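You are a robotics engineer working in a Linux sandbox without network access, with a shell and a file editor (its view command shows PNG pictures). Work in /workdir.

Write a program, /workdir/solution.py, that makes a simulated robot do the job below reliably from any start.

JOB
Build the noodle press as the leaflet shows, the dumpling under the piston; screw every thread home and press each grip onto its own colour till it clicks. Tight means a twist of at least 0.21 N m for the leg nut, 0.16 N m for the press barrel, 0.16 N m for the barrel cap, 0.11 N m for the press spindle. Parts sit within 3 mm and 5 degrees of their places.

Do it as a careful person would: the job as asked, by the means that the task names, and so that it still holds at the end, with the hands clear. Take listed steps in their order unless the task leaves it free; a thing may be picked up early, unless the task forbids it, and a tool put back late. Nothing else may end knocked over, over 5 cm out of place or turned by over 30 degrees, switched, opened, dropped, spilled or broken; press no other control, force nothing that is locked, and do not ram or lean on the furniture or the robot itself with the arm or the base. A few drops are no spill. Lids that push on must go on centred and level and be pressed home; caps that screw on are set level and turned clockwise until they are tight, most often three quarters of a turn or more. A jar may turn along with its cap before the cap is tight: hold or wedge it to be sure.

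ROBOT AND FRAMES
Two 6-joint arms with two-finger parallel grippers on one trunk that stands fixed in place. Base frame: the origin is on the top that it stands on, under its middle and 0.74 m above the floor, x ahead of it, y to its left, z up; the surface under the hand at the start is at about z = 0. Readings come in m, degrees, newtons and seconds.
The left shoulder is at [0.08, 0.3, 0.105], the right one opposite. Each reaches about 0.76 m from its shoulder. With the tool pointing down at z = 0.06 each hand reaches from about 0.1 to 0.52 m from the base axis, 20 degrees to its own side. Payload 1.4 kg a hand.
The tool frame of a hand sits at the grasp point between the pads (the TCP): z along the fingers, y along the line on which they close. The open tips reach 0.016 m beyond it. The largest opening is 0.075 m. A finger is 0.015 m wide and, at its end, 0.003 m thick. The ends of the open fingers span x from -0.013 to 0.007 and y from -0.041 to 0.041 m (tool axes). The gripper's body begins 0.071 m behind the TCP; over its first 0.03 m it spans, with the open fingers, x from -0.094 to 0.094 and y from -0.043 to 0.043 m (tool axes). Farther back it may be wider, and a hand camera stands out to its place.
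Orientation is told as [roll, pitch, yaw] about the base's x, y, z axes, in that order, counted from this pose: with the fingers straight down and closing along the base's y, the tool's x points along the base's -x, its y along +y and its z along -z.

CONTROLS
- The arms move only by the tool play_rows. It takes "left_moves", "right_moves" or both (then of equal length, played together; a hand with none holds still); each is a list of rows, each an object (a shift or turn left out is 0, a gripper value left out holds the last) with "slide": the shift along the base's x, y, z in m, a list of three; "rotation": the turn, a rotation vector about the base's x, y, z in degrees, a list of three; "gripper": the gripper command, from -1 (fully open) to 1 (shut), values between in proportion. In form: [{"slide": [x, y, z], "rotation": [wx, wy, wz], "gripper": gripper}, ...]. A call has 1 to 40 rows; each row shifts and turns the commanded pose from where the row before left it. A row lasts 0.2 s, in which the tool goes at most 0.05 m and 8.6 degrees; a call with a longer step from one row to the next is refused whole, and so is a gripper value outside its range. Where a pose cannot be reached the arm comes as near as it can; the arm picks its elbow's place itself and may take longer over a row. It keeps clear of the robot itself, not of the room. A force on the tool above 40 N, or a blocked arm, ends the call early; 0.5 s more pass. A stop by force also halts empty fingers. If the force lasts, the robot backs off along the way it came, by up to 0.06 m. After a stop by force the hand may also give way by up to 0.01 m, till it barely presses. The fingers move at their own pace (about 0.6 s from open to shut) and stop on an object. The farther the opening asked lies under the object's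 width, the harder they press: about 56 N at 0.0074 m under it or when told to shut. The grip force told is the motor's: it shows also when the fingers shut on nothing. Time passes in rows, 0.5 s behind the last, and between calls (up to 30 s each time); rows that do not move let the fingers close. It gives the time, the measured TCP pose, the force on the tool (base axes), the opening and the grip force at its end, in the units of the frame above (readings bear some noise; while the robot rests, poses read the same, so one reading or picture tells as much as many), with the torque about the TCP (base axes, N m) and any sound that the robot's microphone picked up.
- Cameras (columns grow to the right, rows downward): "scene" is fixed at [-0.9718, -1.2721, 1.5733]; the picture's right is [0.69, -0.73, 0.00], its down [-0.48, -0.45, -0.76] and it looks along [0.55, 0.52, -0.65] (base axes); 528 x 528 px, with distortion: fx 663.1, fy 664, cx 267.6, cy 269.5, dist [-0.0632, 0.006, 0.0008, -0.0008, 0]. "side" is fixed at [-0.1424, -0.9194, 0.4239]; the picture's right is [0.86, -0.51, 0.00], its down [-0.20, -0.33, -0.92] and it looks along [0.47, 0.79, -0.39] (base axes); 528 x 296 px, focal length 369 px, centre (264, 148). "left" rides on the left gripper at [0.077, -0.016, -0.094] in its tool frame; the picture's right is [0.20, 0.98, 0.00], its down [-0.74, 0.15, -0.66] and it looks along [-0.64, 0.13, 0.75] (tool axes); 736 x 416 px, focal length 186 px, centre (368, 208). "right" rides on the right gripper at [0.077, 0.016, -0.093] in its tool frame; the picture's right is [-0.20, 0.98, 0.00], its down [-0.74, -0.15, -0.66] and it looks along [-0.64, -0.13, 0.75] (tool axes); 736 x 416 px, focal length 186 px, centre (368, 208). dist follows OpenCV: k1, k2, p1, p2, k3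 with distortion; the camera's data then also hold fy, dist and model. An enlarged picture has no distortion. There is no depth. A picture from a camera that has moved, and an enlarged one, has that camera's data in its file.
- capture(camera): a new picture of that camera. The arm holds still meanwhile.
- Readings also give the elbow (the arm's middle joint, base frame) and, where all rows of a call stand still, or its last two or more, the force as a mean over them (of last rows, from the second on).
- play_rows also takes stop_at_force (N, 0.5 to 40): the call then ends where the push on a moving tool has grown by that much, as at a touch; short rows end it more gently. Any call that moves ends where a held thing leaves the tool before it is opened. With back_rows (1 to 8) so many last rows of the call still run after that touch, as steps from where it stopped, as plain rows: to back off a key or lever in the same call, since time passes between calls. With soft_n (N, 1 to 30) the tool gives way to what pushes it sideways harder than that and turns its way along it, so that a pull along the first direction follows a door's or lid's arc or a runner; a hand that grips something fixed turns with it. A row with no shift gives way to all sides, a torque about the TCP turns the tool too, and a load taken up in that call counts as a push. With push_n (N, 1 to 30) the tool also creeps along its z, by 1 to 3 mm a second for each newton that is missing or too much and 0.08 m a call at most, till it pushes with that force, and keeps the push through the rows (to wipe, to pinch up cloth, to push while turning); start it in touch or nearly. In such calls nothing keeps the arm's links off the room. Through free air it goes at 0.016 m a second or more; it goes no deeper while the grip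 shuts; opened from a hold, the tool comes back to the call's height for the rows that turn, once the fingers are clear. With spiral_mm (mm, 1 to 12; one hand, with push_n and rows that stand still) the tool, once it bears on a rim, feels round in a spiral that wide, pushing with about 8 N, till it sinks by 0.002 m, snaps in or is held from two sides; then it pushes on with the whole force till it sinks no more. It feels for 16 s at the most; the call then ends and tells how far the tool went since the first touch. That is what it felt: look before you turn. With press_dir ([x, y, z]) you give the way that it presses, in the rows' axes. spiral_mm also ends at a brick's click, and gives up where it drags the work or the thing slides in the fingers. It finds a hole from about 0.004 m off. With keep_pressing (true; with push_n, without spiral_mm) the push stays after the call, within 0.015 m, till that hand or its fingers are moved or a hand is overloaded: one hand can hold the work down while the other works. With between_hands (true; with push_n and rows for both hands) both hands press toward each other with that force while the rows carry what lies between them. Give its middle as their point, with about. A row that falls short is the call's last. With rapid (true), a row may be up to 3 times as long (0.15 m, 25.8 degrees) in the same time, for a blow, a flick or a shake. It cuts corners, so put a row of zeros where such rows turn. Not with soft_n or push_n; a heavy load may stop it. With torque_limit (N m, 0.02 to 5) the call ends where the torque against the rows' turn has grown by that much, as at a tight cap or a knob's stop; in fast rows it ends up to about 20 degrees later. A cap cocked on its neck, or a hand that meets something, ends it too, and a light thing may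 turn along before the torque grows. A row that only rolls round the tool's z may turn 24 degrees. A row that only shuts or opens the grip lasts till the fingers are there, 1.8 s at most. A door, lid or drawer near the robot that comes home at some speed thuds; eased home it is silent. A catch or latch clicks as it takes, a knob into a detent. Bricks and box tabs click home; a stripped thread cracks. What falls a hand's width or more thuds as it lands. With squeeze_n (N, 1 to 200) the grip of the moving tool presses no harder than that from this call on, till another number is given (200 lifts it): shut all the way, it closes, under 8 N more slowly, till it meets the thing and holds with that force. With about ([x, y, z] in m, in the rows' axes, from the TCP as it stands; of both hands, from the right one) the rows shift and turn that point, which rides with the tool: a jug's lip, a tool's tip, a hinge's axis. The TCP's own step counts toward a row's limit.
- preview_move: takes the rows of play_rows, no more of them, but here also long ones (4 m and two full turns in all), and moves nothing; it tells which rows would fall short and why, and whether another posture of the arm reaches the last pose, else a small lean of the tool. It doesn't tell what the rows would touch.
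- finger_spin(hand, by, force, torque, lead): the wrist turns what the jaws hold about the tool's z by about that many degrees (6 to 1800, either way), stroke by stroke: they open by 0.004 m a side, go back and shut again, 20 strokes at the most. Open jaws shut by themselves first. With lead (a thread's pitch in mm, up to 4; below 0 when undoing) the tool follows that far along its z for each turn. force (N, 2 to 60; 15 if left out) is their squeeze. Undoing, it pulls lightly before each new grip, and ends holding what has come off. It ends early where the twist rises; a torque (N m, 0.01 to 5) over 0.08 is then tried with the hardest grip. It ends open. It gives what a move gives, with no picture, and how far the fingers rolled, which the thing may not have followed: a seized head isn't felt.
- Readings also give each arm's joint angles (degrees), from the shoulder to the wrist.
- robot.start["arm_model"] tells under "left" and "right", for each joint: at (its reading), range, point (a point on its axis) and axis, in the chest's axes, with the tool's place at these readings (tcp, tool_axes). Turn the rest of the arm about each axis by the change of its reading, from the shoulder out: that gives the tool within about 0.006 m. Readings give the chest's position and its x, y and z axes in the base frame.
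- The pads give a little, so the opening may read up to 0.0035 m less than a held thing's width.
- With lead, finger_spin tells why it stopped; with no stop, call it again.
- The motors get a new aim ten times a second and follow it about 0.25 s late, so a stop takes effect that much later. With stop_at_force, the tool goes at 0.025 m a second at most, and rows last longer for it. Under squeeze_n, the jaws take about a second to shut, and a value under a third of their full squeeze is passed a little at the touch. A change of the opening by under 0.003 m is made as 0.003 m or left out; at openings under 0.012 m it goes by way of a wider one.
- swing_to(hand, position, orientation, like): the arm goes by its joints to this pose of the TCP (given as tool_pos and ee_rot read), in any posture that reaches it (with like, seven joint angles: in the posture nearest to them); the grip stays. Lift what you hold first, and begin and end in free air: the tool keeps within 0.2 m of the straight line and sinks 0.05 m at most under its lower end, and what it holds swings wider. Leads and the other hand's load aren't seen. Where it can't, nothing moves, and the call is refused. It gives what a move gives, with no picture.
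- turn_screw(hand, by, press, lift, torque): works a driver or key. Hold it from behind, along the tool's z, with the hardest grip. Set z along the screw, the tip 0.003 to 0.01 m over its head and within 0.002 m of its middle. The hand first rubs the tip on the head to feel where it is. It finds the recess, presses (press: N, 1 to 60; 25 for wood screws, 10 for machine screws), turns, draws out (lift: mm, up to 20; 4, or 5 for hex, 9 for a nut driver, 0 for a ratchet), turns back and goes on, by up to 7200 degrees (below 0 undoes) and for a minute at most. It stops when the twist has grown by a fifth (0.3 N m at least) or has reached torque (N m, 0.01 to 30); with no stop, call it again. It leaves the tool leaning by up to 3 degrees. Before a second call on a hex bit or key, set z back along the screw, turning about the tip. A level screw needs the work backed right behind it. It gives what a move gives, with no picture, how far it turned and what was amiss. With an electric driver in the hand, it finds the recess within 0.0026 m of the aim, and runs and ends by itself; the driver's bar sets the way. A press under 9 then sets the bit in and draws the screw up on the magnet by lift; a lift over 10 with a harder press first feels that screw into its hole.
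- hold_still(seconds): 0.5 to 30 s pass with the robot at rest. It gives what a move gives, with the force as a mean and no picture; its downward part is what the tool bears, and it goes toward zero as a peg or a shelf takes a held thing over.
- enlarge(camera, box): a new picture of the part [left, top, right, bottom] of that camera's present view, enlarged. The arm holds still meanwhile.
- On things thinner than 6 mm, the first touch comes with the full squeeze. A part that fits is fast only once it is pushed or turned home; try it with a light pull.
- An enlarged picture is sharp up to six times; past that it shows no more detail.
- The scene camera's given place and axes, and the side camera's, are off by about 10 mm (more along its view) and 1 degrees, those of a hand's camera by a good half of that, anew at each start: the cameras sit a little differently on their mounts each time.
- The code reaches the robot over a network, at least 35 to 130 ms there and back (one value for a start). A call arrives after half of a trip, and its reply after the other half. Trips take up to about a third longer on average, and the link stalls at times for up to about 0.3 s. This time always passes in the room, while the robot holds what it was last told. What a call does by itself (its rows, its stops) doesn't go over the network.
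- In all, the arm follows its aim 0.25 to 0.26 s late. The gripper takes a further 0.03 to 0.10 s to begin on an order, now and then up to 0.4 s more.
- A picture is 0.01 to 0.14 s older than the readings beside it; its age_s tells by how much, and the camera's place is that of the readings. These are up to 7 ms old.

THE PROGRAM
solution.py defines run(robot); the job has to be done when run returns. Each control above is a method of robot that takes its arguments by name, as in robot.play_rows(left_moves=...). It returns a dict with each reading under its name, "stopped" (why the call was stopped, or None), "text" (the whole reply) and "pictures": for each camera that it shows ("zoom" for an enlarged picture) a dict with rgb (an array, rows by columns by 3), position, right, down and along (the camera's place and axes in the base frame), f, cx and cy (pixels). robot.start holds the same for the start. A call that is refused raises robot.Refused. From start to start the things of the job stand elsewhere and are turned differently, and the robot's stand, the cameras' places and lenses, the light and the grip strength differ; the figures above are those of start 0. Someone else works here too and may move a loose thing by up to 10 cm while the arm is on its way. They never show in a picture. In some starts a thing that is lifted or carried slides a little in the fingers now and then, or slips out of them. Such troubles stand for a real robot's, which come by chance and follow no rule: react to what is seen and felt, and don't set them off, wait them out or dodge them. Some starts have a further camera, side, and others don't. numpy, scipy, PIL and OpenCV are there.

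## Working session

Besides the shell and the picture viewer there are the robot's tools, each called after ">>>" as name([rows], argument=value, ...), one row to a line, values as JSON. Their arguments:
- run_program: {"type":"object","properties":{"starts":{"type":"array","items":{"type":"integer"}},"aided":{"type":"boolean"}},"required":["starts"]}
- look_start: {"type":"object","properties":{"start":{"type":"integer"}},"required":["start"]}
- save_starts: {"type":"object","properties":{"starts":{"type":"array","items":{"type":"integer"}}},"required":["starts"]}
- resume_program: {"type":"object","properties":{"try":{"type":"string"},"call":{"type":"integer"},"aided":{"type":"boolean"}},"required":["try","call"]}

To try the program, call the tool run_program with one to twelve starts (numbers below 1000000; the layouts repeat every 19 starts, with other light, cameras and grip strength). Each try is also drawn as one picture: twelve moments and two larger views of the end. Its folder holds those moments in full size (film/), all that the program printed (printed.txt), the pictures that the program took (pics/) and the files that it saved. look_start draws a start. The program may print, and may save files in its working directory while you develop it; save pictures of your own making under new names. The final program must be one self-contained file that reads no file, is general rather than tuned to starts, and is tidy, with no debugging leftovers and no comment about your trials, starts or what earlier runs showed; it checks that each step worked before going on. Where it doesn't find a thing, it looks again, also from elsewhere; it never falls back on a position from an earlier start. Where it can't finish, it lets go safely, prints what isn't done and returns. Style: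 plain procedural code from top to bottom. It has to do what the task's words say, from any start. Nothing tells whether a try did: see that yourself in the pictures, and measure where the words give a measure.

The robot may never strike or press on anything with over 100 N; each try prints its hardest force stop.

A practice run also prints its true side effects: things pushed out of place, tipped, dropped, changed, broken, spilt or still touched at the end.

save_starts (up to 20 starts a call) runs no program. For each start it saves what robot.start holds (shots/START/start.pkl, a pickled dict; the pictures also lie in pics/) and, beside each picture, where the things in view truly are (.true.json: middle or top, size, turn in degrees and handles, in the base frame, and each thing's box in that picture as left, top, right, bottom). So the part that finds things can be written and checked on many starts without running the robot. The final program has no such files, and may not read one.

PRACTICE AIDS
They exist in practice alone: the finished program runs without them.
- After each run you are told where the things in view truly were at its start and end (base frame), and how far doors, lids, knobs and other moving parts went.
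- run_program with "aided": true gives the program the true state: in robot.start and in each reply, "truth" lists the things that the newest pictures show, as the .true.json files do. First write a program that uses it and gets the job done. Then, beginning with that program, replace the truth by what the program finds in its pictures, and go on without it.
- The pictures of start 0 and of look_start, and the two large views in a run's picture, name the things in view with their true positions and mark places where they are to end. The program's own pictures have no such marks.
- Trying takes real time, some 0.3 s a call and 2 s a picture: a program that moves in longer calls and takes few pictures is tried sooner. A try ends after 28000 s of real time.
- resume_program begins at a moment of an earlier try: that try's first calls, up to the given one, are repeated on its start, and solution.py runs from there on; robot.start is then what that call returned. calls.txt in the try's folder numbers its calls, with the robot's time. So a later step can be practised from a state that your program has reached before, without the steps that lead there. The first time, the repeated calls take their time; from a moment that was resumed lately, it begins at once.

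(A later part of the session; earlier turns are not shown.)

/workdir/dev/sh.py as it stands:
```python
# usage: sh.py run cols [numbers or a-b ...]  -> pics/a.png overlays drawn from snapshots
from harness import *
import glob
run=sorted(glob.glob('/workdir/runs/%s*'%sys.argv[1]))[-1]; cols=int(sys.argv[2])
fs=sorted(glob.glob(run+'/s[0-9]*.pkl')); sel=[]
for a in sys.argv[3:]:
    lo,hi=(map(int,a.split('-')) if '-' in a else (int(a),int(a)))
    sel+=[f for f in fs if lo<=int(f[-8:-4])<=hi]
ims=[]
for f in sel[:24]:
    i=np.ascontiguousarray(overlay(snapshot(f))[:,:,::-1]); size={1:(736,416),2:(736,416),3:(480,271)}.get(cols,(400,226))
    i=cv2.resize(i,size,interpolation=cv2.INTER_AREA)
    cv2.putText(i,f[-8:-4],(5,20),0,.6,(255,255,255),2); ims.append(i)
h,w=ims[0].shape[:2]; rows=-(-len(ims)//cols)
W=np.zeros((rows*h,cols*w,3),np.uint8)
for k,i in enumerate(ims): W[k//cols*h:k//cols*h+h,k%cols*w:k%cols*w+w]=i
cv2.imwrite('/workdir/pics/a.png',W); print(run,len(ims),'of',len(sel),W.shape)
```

View /workdir/pics/a.png

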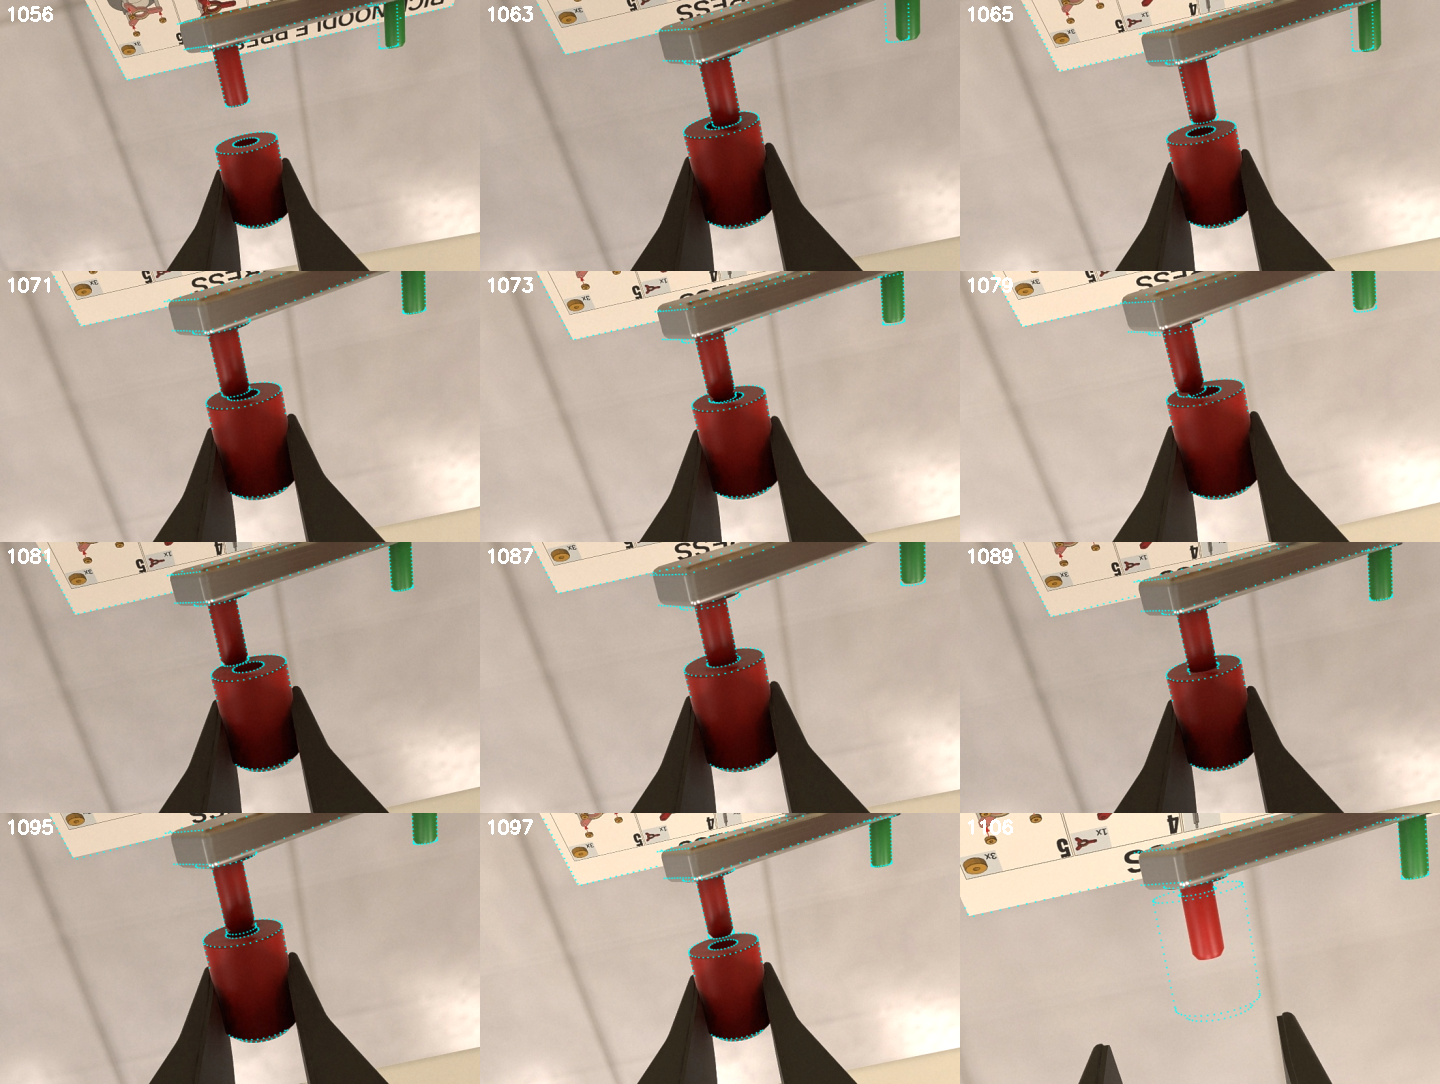

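```bash
cd /workdir && cat dev/dims.py; sed -n 1,116p src/p2_shapes.py; python dev/sh.py 066 2 1056 1197 1199 1206 1235 1312
```

```text
from harness import *
import copy, glob
from scipy.optimize import least_squares
def refit(name,make,p0,paths,free=None,loosen=(2,2,1.5,1.5),show=True,widths=(6,4,3,2,1.5,1.2)):
    """joint fit of shape parameters and per-picture poses"""
    data=[]
    for path in paths:
        pic=snapshot(path)
        if name not in parts: continue
        cam=pic['side']+' camera'
        data.append(dict(pic=pic,T=inverse(where(cam))@where(name),path=path,x=np.zeros(6)))
    p=np.array(p0,float); sd=spread(*loosen)
    for w in widths:
        n=len(p); A=[];b=[]
        for k,d in enumerate(data):
            pic=snapshot(d['path']); cam=pic['side']+' camera'; T=d['T']@nudge(d['x'])
            belief['value'][name]=inverse(where(belief['parent'][name]))@where(cam)@T
            parts[name]=make(*p); eye=inverse(T)[:3,3]
            s0,num=outline(parts[name],eye); vis,_=visible_edges(name,pic)
            keep=(np.abs(s0[:,None,:3]-vis[None,:,:3]).sum(2)<1e-9).any(1) if len(vis) else np.zeros(len(s0),bool)
            if keep.sum()<10: continue
            px,nr,sp,sc,mv=project_edges(pic,T,s0[keep]); near=max(1,.17*MM*sc.mean())
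            off,st=nearest_edges(pic,px,nr,w*near)
            J=np.zeros((keep.sum(),n+6*len(data))); J[:,n+6*k:n+6*k+6]=mv
            for i in range(n):
                q=p.copy(); q[i]+=.002; s1,_=outline(make(*q),eye)
                if len(s1)==len(s0): J[:,i]=((project_edges(pic,T,s1[keep])[0]-px)*nr).sum(1)/.002
            wt=np.sqrt(np.minimum(sp,6)/6*np.minimum(st/.05,1))/(1+(off/(.6*w*near))**2)/near
            A.append(J*wt[:,None]); b.append(off*wt)
            P=np.zeros((6,J.shape[1])); P[:,n+6*k:n+6*k+6]=np.diag(1/sd); A.append(P); b.append(-d['x']/sd)
            d['good']=np.mean((st>pic['faint'])&(abs(off)<1.2*near)); d['im']=overlay(pic,[name])
        P=np.zeros((n,n+6*len(data))); P[:,:n]=np.diag([1/2 if free is None or i in free else 1e3 for i in range(n)]); A.append(P); b.append(P[:,:n]@(np.array(p0)-p))
        x=np.linalg.lstsq(np.vstack(A),np.concatenate(b),rcond=None)[0]; p+=x[:n]
        for k,d in enumerate(data): d['x']+=x[n+6*k:n+6*k+6]
    print(name,p.round(2),'good',np.round([d.get('good',0) for d in data],2))
    if show: sheet([d['im'] for d in data if 'im' in d][:9],3,size=(552,312))
    return p
def snaps(run,*calls):
    all_=sorted(glob.glob(f'/workdir/runs/{run}*/s0*.pkl')+glob.glob(f'/workdir/runs/{run}*/s1*.pkl'))
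    return [a for a in all_ if not calls or int(a[-8:-4]) in calls]


# ---------------------------------------------------------------- shapes, drawn in mm

def edge(points):
    """Samples along a line of points: rows of a place and the step to the next one."""
    points = np.asarray(points, float) * MM
    return np.c_[(points[1:] + points[:-1]) / 2, np.diff(points, axis=0)]


def line(first, last):
    return edge(np.linspace(first, last, 2 + int(3 * length(np.subtract(last, first)) ** 0.5)))


def arc(radius, height, at=(0, 0), span=(0, 360)):
    count = 2 + int(5 * (radius * (span[1] - span[0]) * DEG) ** 0.5)
    angles = np.linspace(*span, count) * DEG
    radius = radius / np.cos((angles[1] - angles[0]) / 2)
    return edge(np.c_[at[0] + radius * np.cos(angles), at[1] + radius * np.sin(angles), np.full(count, height)])


def oblong(half_x, half_y, height, at=(0, 0)):
    return [(at[0] + a * half_x, at[1] + b * half_y, height) for a, b in ((1, 1), (-1, 1), (-1, -1), (1, -1))]


def ring_of(corners):
    return [line(a, b) for a, b in zip(corners, corners[1:] + corners[:1])]


def turned(profile, rims=(), walls=(), at=(0, 0)):
    """A round piece from its (radius, height) profile; its rims and the walls above some show as edges."""
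    skins = [np.array([*at, *a, *b]) * MM for a, b in zip(profile, profile[1:])]
    angles = np.arange(0, 360, 22.5) * DEG
    hull = [(at[0] + r * np.cos(a), at[1] + r * np.sin(a), z) for r, z in profile for a in angles]
    return {"skins": skins, "walls": [skins[index] for index in walls], "hulls": [np.array(hull) * MM],
            "edges": [arc(*profile[index], at) for index in rims]}


def solid(corners):
    return {"solids": [np.array(corners) * MM], "hulls": [np.array(corners) * MM]}


def block(half_x, half_y, bottom, top, at=(0, 0), shown=""):
    low, high = oblong(half_x, half_y, bottom, at), oblong(half_x, half_y, top, at)
    edges = {"top": ring_of(high), "bottom": ring_of(low), "sides": [line(a, b) for a, b in zip(low, high)]}
    return solid(low + high) | {"edges": [one for word in shown.split() for one in edges[word]]}


def three_times(*pieces):
    """The pieces, drawn along x, once for each leg of the press."""
    copies = []
    for frame in spin(2, LEG_ANGLES):
        for piece in pieces:
            copy = {key: [apply(frame, one) for one in piece.get(key, [])] for key in ("solids", "hulls")}
            copy["edges"] = [np.c_[apply(frame, one[:, :3]), apply(frame, one[:, 3:])] for one in piece.get("edges", [])]
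            copy["skins"] = [np.r_[frame[:2, :2] @ one[:2], one[2:]] for one in piece.get("skins", [])]
            copies.append(copy)
    return copies


def faces_of(corners):
    return np.unique(ConvexHull(corners).equations.round(6), axis=0)


def shape(colour, repeats, *pieces):
    """A part of that colour which looks the same so many times in a turn about its z; 0 if it is round."""
    model = {key: [one for piece in pieces for one in piece.get(key, [])]
             for key in ("edges", "walls", "skins", "solids", "hulls")}
    corners = np.unique(np.vstack(model["hulls"]).round(5), axis=0)
    middle = (corners.min(axis=0) + corners.max(axis=0)) / 2
    return model | {"colour": colour, "repeats": repeats, "corners": corners, "middle": middle,
                    "radius": length(corners - middle).max(), "girth": length(corners[:, :2]).max(),
                    "skins": np.reshape(model["skins"], (-1, 6)), "solids": [faces_of(one) for one in model["solids"]]}


def grip_shape(colour):
    return shape(colour, 0, turned([(4.3, 20), (4.3, 0), (10.3, 0), (10.3, 26), (8.2, 28), (0, 28)], (1, 2, 3, 4), (2,)))


LEG_ANGLES = np.array([90, 210, 330]) * DEG
RACK_SLOTS = (79, 29, -21, -81)
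PIN_X = {"red": -42.5, "green": 42.5}
SHAPES = {
    "base": shape(
        "dark", 3,
        turned([(99.7, 0), (99.7, 13), (98, 14), (46.4, 14), (46.4, 18), (42.3, 18), (39, 14), (0, 14)], (0, 1, 3, 4)),
        *three_times(block(11.4, 11.4, 14, 35.7, (80, 0), "top bottom sides"),
                     {"edges": ring_of(oblong(7.2, 7.2, 35.7, (80, 0)))})),
    "dish": shape("pale", 0, turned([(0, 0), (38, 0), (55.7, 28), (36, 2), (0, 2)], (1, 2), (1,))),
    "leg": shape(
        "pale", 4, block(7, 7, 0, 70.4, shown="top bottom sides"), turned([(4, 70.4), (4, 95), (3, 96), (0, 96)], (2,), (0,))),
    "plate": shape(
        "red", 3,
        turned([(20.7, 0), (39, 0), (39, 10), (31.3, 10), (31.3, 17), (27.6, 17), (27.6, 10), (20.7, 10), (20.7, 0)], (4, 5)),
        *three_times(
            block(23.5, 13, 0, 10, (56.5, 0)), turned([(13, 0), (13, 10), (5, 10), (5, 0), (13, 0)], (2,), at=(80, 0)),
            {"edges": [one for z in (0, 10) for one in (
                arc(13, z, (80, 0), (-90, 90)), arc(39, z, span=(23, 97)),
                line((38, 13, z), (80, 13, z)), line((38, -13, z), (80, -13, z)))]})),
    "nut": shape("brass", 0, turned([(4.2, 0), (9, 0), (9, 4), (13.8, 4), (13.8, 13.7), (4.2, 14), (4.2, 0)], (3, 4, 5), (3,))),
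    "die": shape("pale", 0, turned([(0, 0), (27, 0), (27, 15), (24.5, 15), (24.5, 3), (0, 3)], (1, 2, 3), (1,))),
    "barrel": shape("brass", 0, turned(
        [(31.5, 0), (35.6, 0), (35.6, 17.1), (27.5, 19.1), (27.5, 78), (24.7, 78), (24.7, 15), (31.5, 15), (31.5, 0)],
        (1, 2, 3, 4, 5), (1, 3))),
    "dumpling": shape("pale", 0, turned(
        [(0, 0), (15.8, 0), (20.2, 6), (21, 18), (20.2, 30), (15.8, 36), (0, 36)], (1, 2, 3, 4, 5), (1, 2, 3, 4))),
    "piston": shape(
        "pale", 0, turned([(0, 0), (24, 0), (24, 10), (8, 10), (8, 29), (7, 30), (0, 30)], (1, 2, 5), (1, 3))),
    "cap": shape("brass", 0, turned(
        [(28, 0), (31, 0), (31, 13), (15.6, 13), (15.6, 27), (6.2, 27), (6.2, 10), (28, 10), (28, 0)], (1, 2, 4, 5), (1, 3))),
    "spindle": shape(
        "pale", 1, block(52.3, 7.8, 53.5, 60.5, shown="top bottom"), turned([(0, 0), (4.8, 0), (5.9, 1.5), (5.9, 54)], (1,), (2,)),
        *[turned([(7.3, 60.5), (7.3, 62), (3.8, 62), (3.8, 79.3), (0, 79.3)], (1, 3), (2,), (x, 0)) for x in PIN_X.values()]),
    "red grip": grip_shape("red"),
    "green grip": grip_shape("green"),
    "rack": shape(
/workdir/runs/066_start3 4 of 4 (832, 1472, 3)
```

```bash
cd /workdir && wc -l src/p*.py && ls runs | tail -5
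```

```text
   154 src/p1_arm.py
   222 src/p2_shapes.py
   178 src/p3_belief.py
   262 src/p4_sight.py
   266 src/p5_motion.py
   464 src/p6_finding.py
   387 src/p7_handling.py
   121 src/p8_fitting.py
   148 src/p9_screwing.py
   264 src/pa_job.py
  2466 total
062_start1
063_start1
064_start2
065_start2
066_start3
```

```bash
cd /workdir && cat src/p1_arm.py src/p2_shapes.py
```

```text
"""Builds the noodle press of the leaflet with two arms and their hand cameras.

One Kalman filter holds the arms' calibration and the pose of every part. It is fed by
fitting the parts' edges in the hand cameras' pictures. Lengths are in m, angles in radians.
"""

import re

import cv2
import numpy as np
from scipy.spatial import ConvexHull
from scipy.spatial.transform import Rotation

DEG = np.pi / 180
MM = 0.001
UP = np.array([0.0, 0.0, 1.0])
SIDES = ("left", "right")
OTHER = {"left": "right", "right": "left"}
chance = np.random.default_rng(1)


# ---------------------------------------------------------------- poses

def turn(vector):
    return Rotation.from_rotvec(vector).as_matrix()


def turn_vector(axes):
    return Rotation.from_matrix(axes).as_rotvec()


def pose(position=(0, 0, 0), axes=np.eye(3)):
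    position = np.asarray(position, float)
    frame = np.zeros(np.broadcast_shapes(position.shape[:-1], axes.shape[:-2]) + (4, 4))
    frame[..., :3, :3], frame[..., :3, 3], frame[..., 3, 3] = axes, position, 1
    return frame


def spin(axis, angle):
    """The turn about the x, y or z axis (0, 1, 2) as a pose."""
    frame = np.zeros(np.shape(angle) + (4, 4)) + np.eye(4)
    a, b = (axis + 1) % 3, (axis + 2) % 3
    frame[..., a, a] = frame[..., b, b] = np.cos(angle)
    frame[..., b, a], frame[..., a, b] = np.sin(angle), -np.sin(angle)
    return frame


def raised(height):
    return pose(np.multiply.outer(height, UP))


def inverse(frame):
    axes = np.swapaxes(frame[..., :3, :3], -1, -2)
    return pose(-(axes @ frame[..., :3, 3:])[..., 0], axes)


def apply(frame, points):
    points = np.asarray(points, float)
    shift = frame[..., None, :3, 3] if points.ndim > 1 else frame[..., :3, 3]
    return points @ np.swapaxes(frame[..., :3, :3], -1, -2) + shift


def nudge(twist):
    return pose(twist[..., :3], turn(twist[..., 3:]))


def twist_of(frame):
    return np.concatenate([frame[..., :3, 3], turn_vector(frame[..., :3, :3])], axis=-1)


def adjoint(frame):
    """Carries a small motion given in the frame's own axes over to its parent's."""
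    result = np.zeros((6, 6))
    result[:3, :3] = result[3:, 3:] = frame[:3, :3]
    result[:3, 3:] = np.cross(frame[:3, 3], frame[:3, :3].T).T
    return result


def between(first, last, shares):
    """Poses on the straight way from one pose to another."""
    return first @ nudge(np.multiply.outer(shares, twist_of(inverse(first) @ last)))


def length(vectors):
    return np.linalg.norm(vectors, axis=-1)


def lean(frame):
    return np.arccos(np.clip(frame[..., 2, 2], -1, 1))


def heading(frame):
    return np.arctan2(frame[..., 1, 0], frame[..., 0, 0])


# ---------------------------------------------------------------- the arms as they are drawn

ROOT = {"left": np.array([0.06, 0.3, 0.105]), "right": np.array([0.06, -0.3, 0.105])}
LINKS = np.array([[0, 0, 0], [0.02, 0, 0], [0, 0, 0.264], [0.245, 0, 0.06], [0, 0, -0.074], [0, 0, 0]])
LINK_MASS = np.array([0, 1.4, 0.95, 0.4, 0.35, 0.6])
LINK_MIDDLE = np.array([[0, 0, 0], [0, 0, 0.132], [0.13, 0, 0.05], [0, 0, -0.06], [0, 0, -0.01], [0, 0, -0.07]])
JOINT_AXIS = (2, 1, 1, 1, 0, 2)
JOINT_LOW = np.array([-170, -86, -86, -176, -86, -116]) * DEG
JOINT_HIGH = np.array([170, 116, 83, -3, 86, 116]) * DEG
DOWNWARD = spin(1, np.pi)
WRIST_TO_TOOL = pose([-0.044, 0, -0.1663]) @ DOWNWARD
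WIDEST = 0.075


def chain(joints):
    """The six links' frames and the tool's, seen from the arm's root."""
    frames = [np.eye(4)]
    for index in range(6):
        frames.append(frames[-1] @ pose(LINKS[index]) @ spin(JOINT_AXIS[index], joints[..., index]))
    return np.stack(frames[1:] + [frames[-1] @ WRIST_TO_TOOL], axis=-3)


def solve_chain(tool):
    """The joint angles for tool poses seen from the arm's root; NaN where they are too far."""
    wrist = tool @ inverse(WRIST_TO_TOOL)
    swing = np.arctan2(wrist[..., 1, 3], wrist[..., 0, 3])
    local = spin(2, -swing) @ wrist
    pitch = np.arctan2(local[..., 0, 2], local[..., 2, 2])
    tilt = -np.arcsin(np.clip(local[..., 1, 2], -1, 1))
    roll = np.arctan2(local[..., 1, 0], local[..., 1, 1])
    out = local[..., 0, 3] - LINKS[1, 0] - LINKS[4, 2] * np.sin(pitch)
    up = local[..., 2, 3] - LINKS[4, 2] * np.cos(pitch)
    upper, fore, span = LINKS[2, 2], length(LINKS[3]), np.hypot(out, up)
    span = np.where((span > 0.08) & (span < upper + fore - 0.004), span, np.nan)
    shoulder = np.arctan2(out, up) - np.arccos((upper**2 + span**2 - fore**2) / (2 * upper * span))
    elbow = np.arccos((span**2 - upper**2 - fore**2) / (2 * upper * fore)) - np.arctan2(LINKS[3, 0], LINKS[3, 2])
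    return np.stack([swing, shoulder, elbow, pitch - shoulder - elbow, tilt, roll], axis=-1)


def joint_room(joints):
    """How far the nearest joint is from its stop; below zero for what can't be reached."""
    return np.nan_to_num(np.minimum(joints - JOINT_LOW, JOINT_HIGH - joints).min(axis=-1), nan=-9.0)


def gravity_torques(joints):
    frames = chain(joints)[..., :6, :, :]
    middles = (frames[..., :3, :3] @ LINK_MIDDLE[..., None])[..., 0] + frames[..., :3, 3]
    torques = []
    for index, axis in enumerate(JOINT_AXIS):
        lever = LINK_MASS[index:] @ (middles[..., index:, :] - frames[..., index, None, :3, 3])
        torques.append((np.cross(lever, -9.81 * UP) * frames[..., index, :3, axis]).sum(axis=-1))
    return np.stack(torques, axis=-1)


def camera_mount(side):
    mirror = 1 if side == "left" else -1
    right, along = np.array([0.2028 * mirror, 0.9792, 0]), np.array([-0.6428, 0.1332 * mirror, 0.7544])
    axes = Rotation.from_matrix(np.c_[right, np.cross(along, right), along]).as_matrix()
    return pose([0.0775, -0.016 * mirror, -0.093], axes)


# ---------------------------------------------------------------- shapes, drawn in mm

def edge(points):
    """Samples along a line of points: rows of a place and the step to the next one."""
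    points = np.asarray(points, float) * MM
    return np.c_[(points[1:] + points[:-1]) / 2, np.diff(points, axis=0)]


def line(first, last):
    return edge(np.linspace(first, last, 2 + int(3 * length(np.subtract(last, first)) ** 0.5)))


def arc(radius, height, at=(0, 0), span=(0, 360)):
    count = 2 + int(5 * (radius * (span[1] - span[0]) * DEG) ** 0.5)
    angles = np.linspace(*span, count) * DEG
    radius = radius / np.cos((angles[1] - angles[0]) / 2)
    return edge(np.c_[at[0] + radius * np.cos(angles), at[1] + radius * np.sin(angles), np.full(count, height)])


def oblong(half_x, half_y, height, at=(0, 0)):
    return [(at[0] + a * half_x, at[1] + b * half_y, height) for a, b in ((1, 1), (-1, 1), (-1, -1), (1, -1))]


def ring_of(corners):
    return [line(a, b) for a, b in zip(corners, corners[1:] + corners[:1])]


def turned(profile, rims=(), walls=(), at=(0, 0)):
    """A round piece from its (radius, height) profile; its rims and the walls above some show as edges."""
    skins = [np.array([*at, *a, *b]) * MM for a, b in zip(profile, profile[1:])]
    angles = np.arange(0, 360, 22.5) * DEG
    hull = [(at[0] + r * np.cos(a), at[1] + r * np.sin(a), z) for r, z in profile for a in angles]
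    return {"skins": skins, "walls": [skins[index] for index in walls], "hulls": [np.array(hull) * MM],
            "edges": [arc(*profile[index], at) for index in rims]}


def solid(corners):
    return {"solids": [np.array(corners) * MM], "hulls": [np.array(corners) * MM]}


def block(half_x, half_y, bottom, top, at=(0, 0), shown=""):
    low, high = oblong(half_x, half_y, bottom, at), oblong(half_x, half_y, top, at)
    edges = {"top": ring_of(high), "bottom": ring_of(low), "sides": [line(a, b) for a, b in zip(low, high)]}
    return solid(low + high) | {"edges": [one for word in shown.split() for one in edges[word]]}


def three_times(*pieces):
    """The pieces, drawn along x, once for each leg of the press."""
    copies = []
    for frame in spin(2, LEG_ANGLES):
        for piece in pieces:
            copy = {key: [apply(frame, one) for one in piece.get(key, [])] for key in ("solids", "hulls")}
            copy["edges"] = [np.c_[apply(frame, one[:, :3]), apply(frame, one[:, 3:])] for one in piece.get("edges", [])]
            copy["skins"] = [np.r_[frame[:2, :2] @ one[:2], one[2:]] for one in piece.get("skins", [])]
            copies.append(copy)
    return copies


def faces_of(corners):
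    return np.unique(ConvexHull(corners).equations.round(6), axis=0)


def shape(colour, repeats, *pieces):
    """A part of that colour which looks the same so many times in a turn about its z; 0 if it is round."""
    model = {key: [one for piece in pieces for one in piece.get(key, [])]
             for key in ("edges", "walls", "skins", "solids", "hulls")}
    corners = np.unique(np.vstack(model["hulls"]).round(5), axis=0)
    middle = (corners.min(axis=0) + corners.max(axis=0)) / 2
    return model | {"colour": colour, "repeats": repeats, "corners": corners, "middle": middle,
                    "radius": length(corners - middle).max(), "girth": length(corners[:, :2]).max(),
                    "skins": np.reshape(model["skins"], (-1, 6)), "solids": [faces_of(one) for one in model["solids"]]}


def grip_shape(colour):
    return shape(colour, 0, turned([(4.3, 20), (4.3, 0), (10.3, 0), (10.3, 26), (8.2, 28), (0, 28)], (1, 2, 3, 4), (2,)))


LEG_ANGLES = np.array([90, 210, 330]) * DEG
RACK_SLOTS = (79, 29, -21, -81)
PIN_X = {"red": -42.5, "green": 42.5}
SHAPES = {
    "base": shape(
        "dark", 3,
        turned([(99.7, 0), (99.7, 13), (98, 14), (46.4, 14), (46.4, 18), (42.3, 18), (39, 14), (0, 14)], (0, 1, 3, 4)),
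        *three_times(block(11.4, 11.4, 14, 35.7, (80, 0), "top bottom sides"),
                     {"edges": ring_of(oblong(7.2, 7.2, 35.7, (80, 0)))})),
    "dish": shape("pale", 0, turned([(0, 0), (38, 0), (55.7, 28), (36, 2), (0, 2)], (1, 2), (1,))),
    "leg": shape(
        "pale", 4, block(7, 7, 0, 70.4, shown="top bottom sides"), turned([(4, 70.4), (4, 95), (3, 96), (0, 96)], (2,), (0,))),
    "plate": shape(
        "red", 3,
        turned([(20.7, 0), (39, 0), (39, 10), (31.3, 10), (31.3, 17), (27.6, 17), (27.6, 10), (20.7, 10), (20.7, 0)], (4, 5)),
        *three_times(
            block(23.5, 13, 0, 10, (56.5, 0)), turned([(13, 0), (13, 10), (5, 10), (5, 0), (13, 0)], (2,), at=(80, 0)),
            {"edges": [one for z in (0, 10) for one in (
                arc(13, z, (80, 0), (-90, 90)), arc(39, z, span=(23, 97)),
                line((38, 13, z), (80, 13, z)), line((38, -13, z), (80, -13, z)))]})),
    "nut": shape("brass", 0, turned([(4.2, 0), (9, 0), (9, 4), (13.8, 4), (13.8, 13.7), (4.2, 14), (4.2, 0)], (3, 4, 5), (3,))),
    "die": shape("pale", 0, turned([(0, 0), (27, 0), (27, 15), (24.5, 15), (24.5, 3), (0, 3)], (1, 2, 3), (1,))),
    "barrel": shape("brass", 0, turned(
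        [(31.5, 0), (35.6, 0), (35.6, 17.1), (27.5, 19.1), (27.5, 78), (24.7, 78), (24.7, 15), (31.5, 15), (31.5, 0)],
        (1, 2, 3, 4, 5), (1, 3))),
    "dumpling": shape("pale", 0, turned(
        [(0, 0), (15.8, 0), (20.2, 6), (21, 18), (20.2, 30), (15.8, 36), (0, 36)], (1, 2, 3, 4, 5), (1, 2, 3, 4))),
    "piston": shape(
        "pale", 0, turned([(0, 0), (24, 0), (24, 10), (8, 10), (8, 29), (7, 30), (0, 30)], (1, 2, 5), (1, 3))),
    "cap": shape("brass", 0, turned(
        [(28, 0), (31, 0), (31, 13), (15.6, 13), (15.6, 27), (6.2, 27), (6.2, 10), (28, 10), (28, 0)], (1, 2, 4, 5), (1, 3))),
    "spindle": shape(
        "pale", 1, block(52.3, 7.8, 53.5, 60.5, shown="top bottom"), turned([(0, 0), (4.8, 0), (5.9, 1.5), (5.9, 54)], (1,), (2,)),
        *[turned([(7.3, 60.5), (7.3, 62), (3.8, 62), (3.8, 79.3), (0, 79.3)], (1, 3), (2,), (x, 0)) for x in PIN_X.values()]),
    "red grip": grip_shape("red"),
    "green grip": grip_shape("green"),
    "rack": shape(
        "brown", 2, block(30, 105, 0, 6, shown="top"), *[block(15.5, 15.5, 6, 28, (0, y), "top") for y in RACK_SLOTS]),
    "leaflet": shape(
        "pale", 1, solid([(x, y, z) for y in (-213, 213) for x, z in ((0, 0), (157, 266), (190, 0))]),
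        {"edges": ring_of([(0, -213, 3), (0, 213, 3), (157, 213, 266), (157, -213, 266)])}),
    "pole": shape("dark", 0, turned([(47, 0), (47, 90), (22, 110), (22, 380), (80, 420), (80, 600)])),
    "mount": shape("dark", 2, block(39, 103, 0, 10)),
}
PAD = np.array([0, 0, 9 * MM])
FINGER = faces_of(np.array(
    [(x, y, z) for x, z, thick in ((7.5, 16, 3), (-7, 16, 3), (-62, -40, 18), (-62, -60, 24), (7.5, -60, 24))
     for y in (0, thick)]) * MM)


def finger_balls():
    """Balls (x, y, z, radius) that fill the finger on the tool's +y side when the hand is shut."""
    balls = []
    for z, radius in ((14, 2), (9, 2.3), (3, 3), (-5, 4), (-15, 5.5), (-28, 8), (-44, 11)):
        back = z - 21 + 1.3 * radius
        balls += [(x, radius, z, radius) for x in np.linspace(7 - radius, back, 3 + int((7 - back) / (3 * radius)))]
    return np.array(balls + [(x, 12, -58, 13) for x in (-4, -30, -56, -82)]) * MM


FINGER_BALLS = finger_balls()
PALM_BALLS = np.array([(x, y, -75, 16) for x in (-82, -57, -32, -7) for y in (-29, 0, 29)]
                      + [(-44, 0, z, 36) for z in (-105, -135, -165)] + [(-78, 0, -98, 20)]) * MM
CAMERA_BALLS = np.array([(10, 0, -118, 16), (45, 0, -115, 16), (85, -16, -108, 20), (85, 16, -108, 20)]) * MM
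ARM_BALLS = {
    0: np.array([(0, 0, -60, 55), (10, 0, 0, 55)]) * MM,
    1: np.array([(0, 0, z, 42) for z in (70, 120, 170, 220, 264)]) * MM,
    2: np.array([(20, 0, 50, 42)] + [(x, 0, 60, 36) for x in (70, 115, 160, 205, 245)]) * MM,
    3: np.array([(0, 0, -40, 42), (20, 0, -74, 42), (-20, 0, -74, 42)]) * MM,
}


def hand_balls(gap):
    finger = FINGER_BALLS + [0, gap / 2, 0, 0]
    return np.vstack([finger, finger * [1, -1, 1, 1], PALM_BALLS, CAMERA_BALLS])


def moved_balls(frames, balls):
    centres = apply(frames, balls[:, :3])
    return np.concatenate([centres, np.broadcast_to(balls[:, 3:], centres.shape[:-1] + (1,))], axis=-1)


def distance_to(model, points):
    """From points in a part's frame to its surface."""
    nearest = np.full(len(points), 9.0)
    for faces in model["solids"]:
        nearest = np.minimum(nearest, (points @ faces[:, :3].T + faces[:, 3]).max(axis=1))
    for x, y, r0, z0, r1, z1 in model["skins"]:
        r, z = np.hypot(points[:, 0] - x, points[:, 1] - y) - r0, points[:, 2] - z0
        share = np.clip((r * (r1 - r0) + z * (z1 - z0)) / ((r1 - r0) ** 2 + (z1 - z0) ** 2), 0, 1)
        nearest = np.minimum(nearest, np.hypot(r - share * (r1 - r0), z - share * (z1 - z0)))
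    return nearest


def behind_solid(faces, eye, rays, ends, swell=-0.2 * MM):
    slopes = rays @ faces[:, :3].T + 1e-12
    crossings = (swell - faces[:, 3] - faces[:, :3] @ eye) / slopes
    entry = np.where(slopes < 0, crossings, 0).max(axis=1)
    return entry < np.minimum(np.where(slopes > 0, crossings, 9).min(axis=1), ends)


def behind_part(model, eye, points):
    """Which points a part hides from the eye, all in the part's frame."""
    rays = points - eye
    ends = 1 - 1.2 * MM / length(rays)
    hidden = np.zeros(len(points), bool)
    for faces in model["solids"]:
        hidden |= behind_solid(faces, eye, rays, ends)
    with np.errstate(all="ignore"):
        for x, y, r0, z0, r1, z1 in model["skins"]:
            start = eye - [x, y, 0]
            if z0 == z1:
                share = (z0 - start[2]) / rays[:, 2]
                r = length(start[:2] + share[:, None] * rays[:, :2])
                hidden |= (share > 0) & (share < ends) & (r >= min(r0, r1)) & (r < max(r0, r1) - 0.2 * MM)
                continue
            slope = (r1 - r0) / (z1 - z0)
            r = r0 - 0.2 * MM + slope * (start[2] - z0)
            a = rays[:, 0] ** 2 + rays[:, 1] ** 2 - (slope * rays[:, 2]) ** 2
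            b = rays[:, :2] @ start[:2] - r * slope * rays[:, 2]
            root = np.sqrt(b * b - a * (start[:2] @ start[:2] - r * r))
            for share in ((-b - root) / a, (-b + root) / a):
                z = start[2] + share * rays[:, 2]
                hidden |= (share > 0) & (share < ends) & (z > min(z0, z1)) & (z < max(z0, z1))
    return hidden


def behind_balls(balls, eye, points):
    rays, offsets = points - eye, balls[:, :3] - eye
    along = rays @ offsets.T / length(rays)[:, None]
    across = length(offsets) ** 2 - along**2
    return ((along > 0) & (along < length(rays)[:, None]) & (across < balls[:, 3] ** 2)).any(axis=1)


def outline(model, eye):
    """The edge samples of a part as seen from the eye, and the number of the edge that each lies on."""
    edges = list(model["edges"])
    for x, y, r0, z0, r1, z1 in model["walls"]:
        cosine = (r0 + (r1 - r0) / (z1 - z0) * (eye[2] - z0)) / np.hypot(eye[0] - x, eye[1] - y)
        if abs(cosine) < 0.999:
            for angle in np.arctan2(eye[1] - y, eye[0] - x) + np.arccos(cosine) * np.array([-1, 1]):
                ends = [np.array([x + r * np.cos(angle), y + r * np.sin(angle), z]) / MM for r, z in ((r0, z0), (r1, z1))]
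                edges.append(line(*ends))
    return np.vstack(edges), np.repeat(np.arange(len(edges)), [len(one) for one in edges])
```

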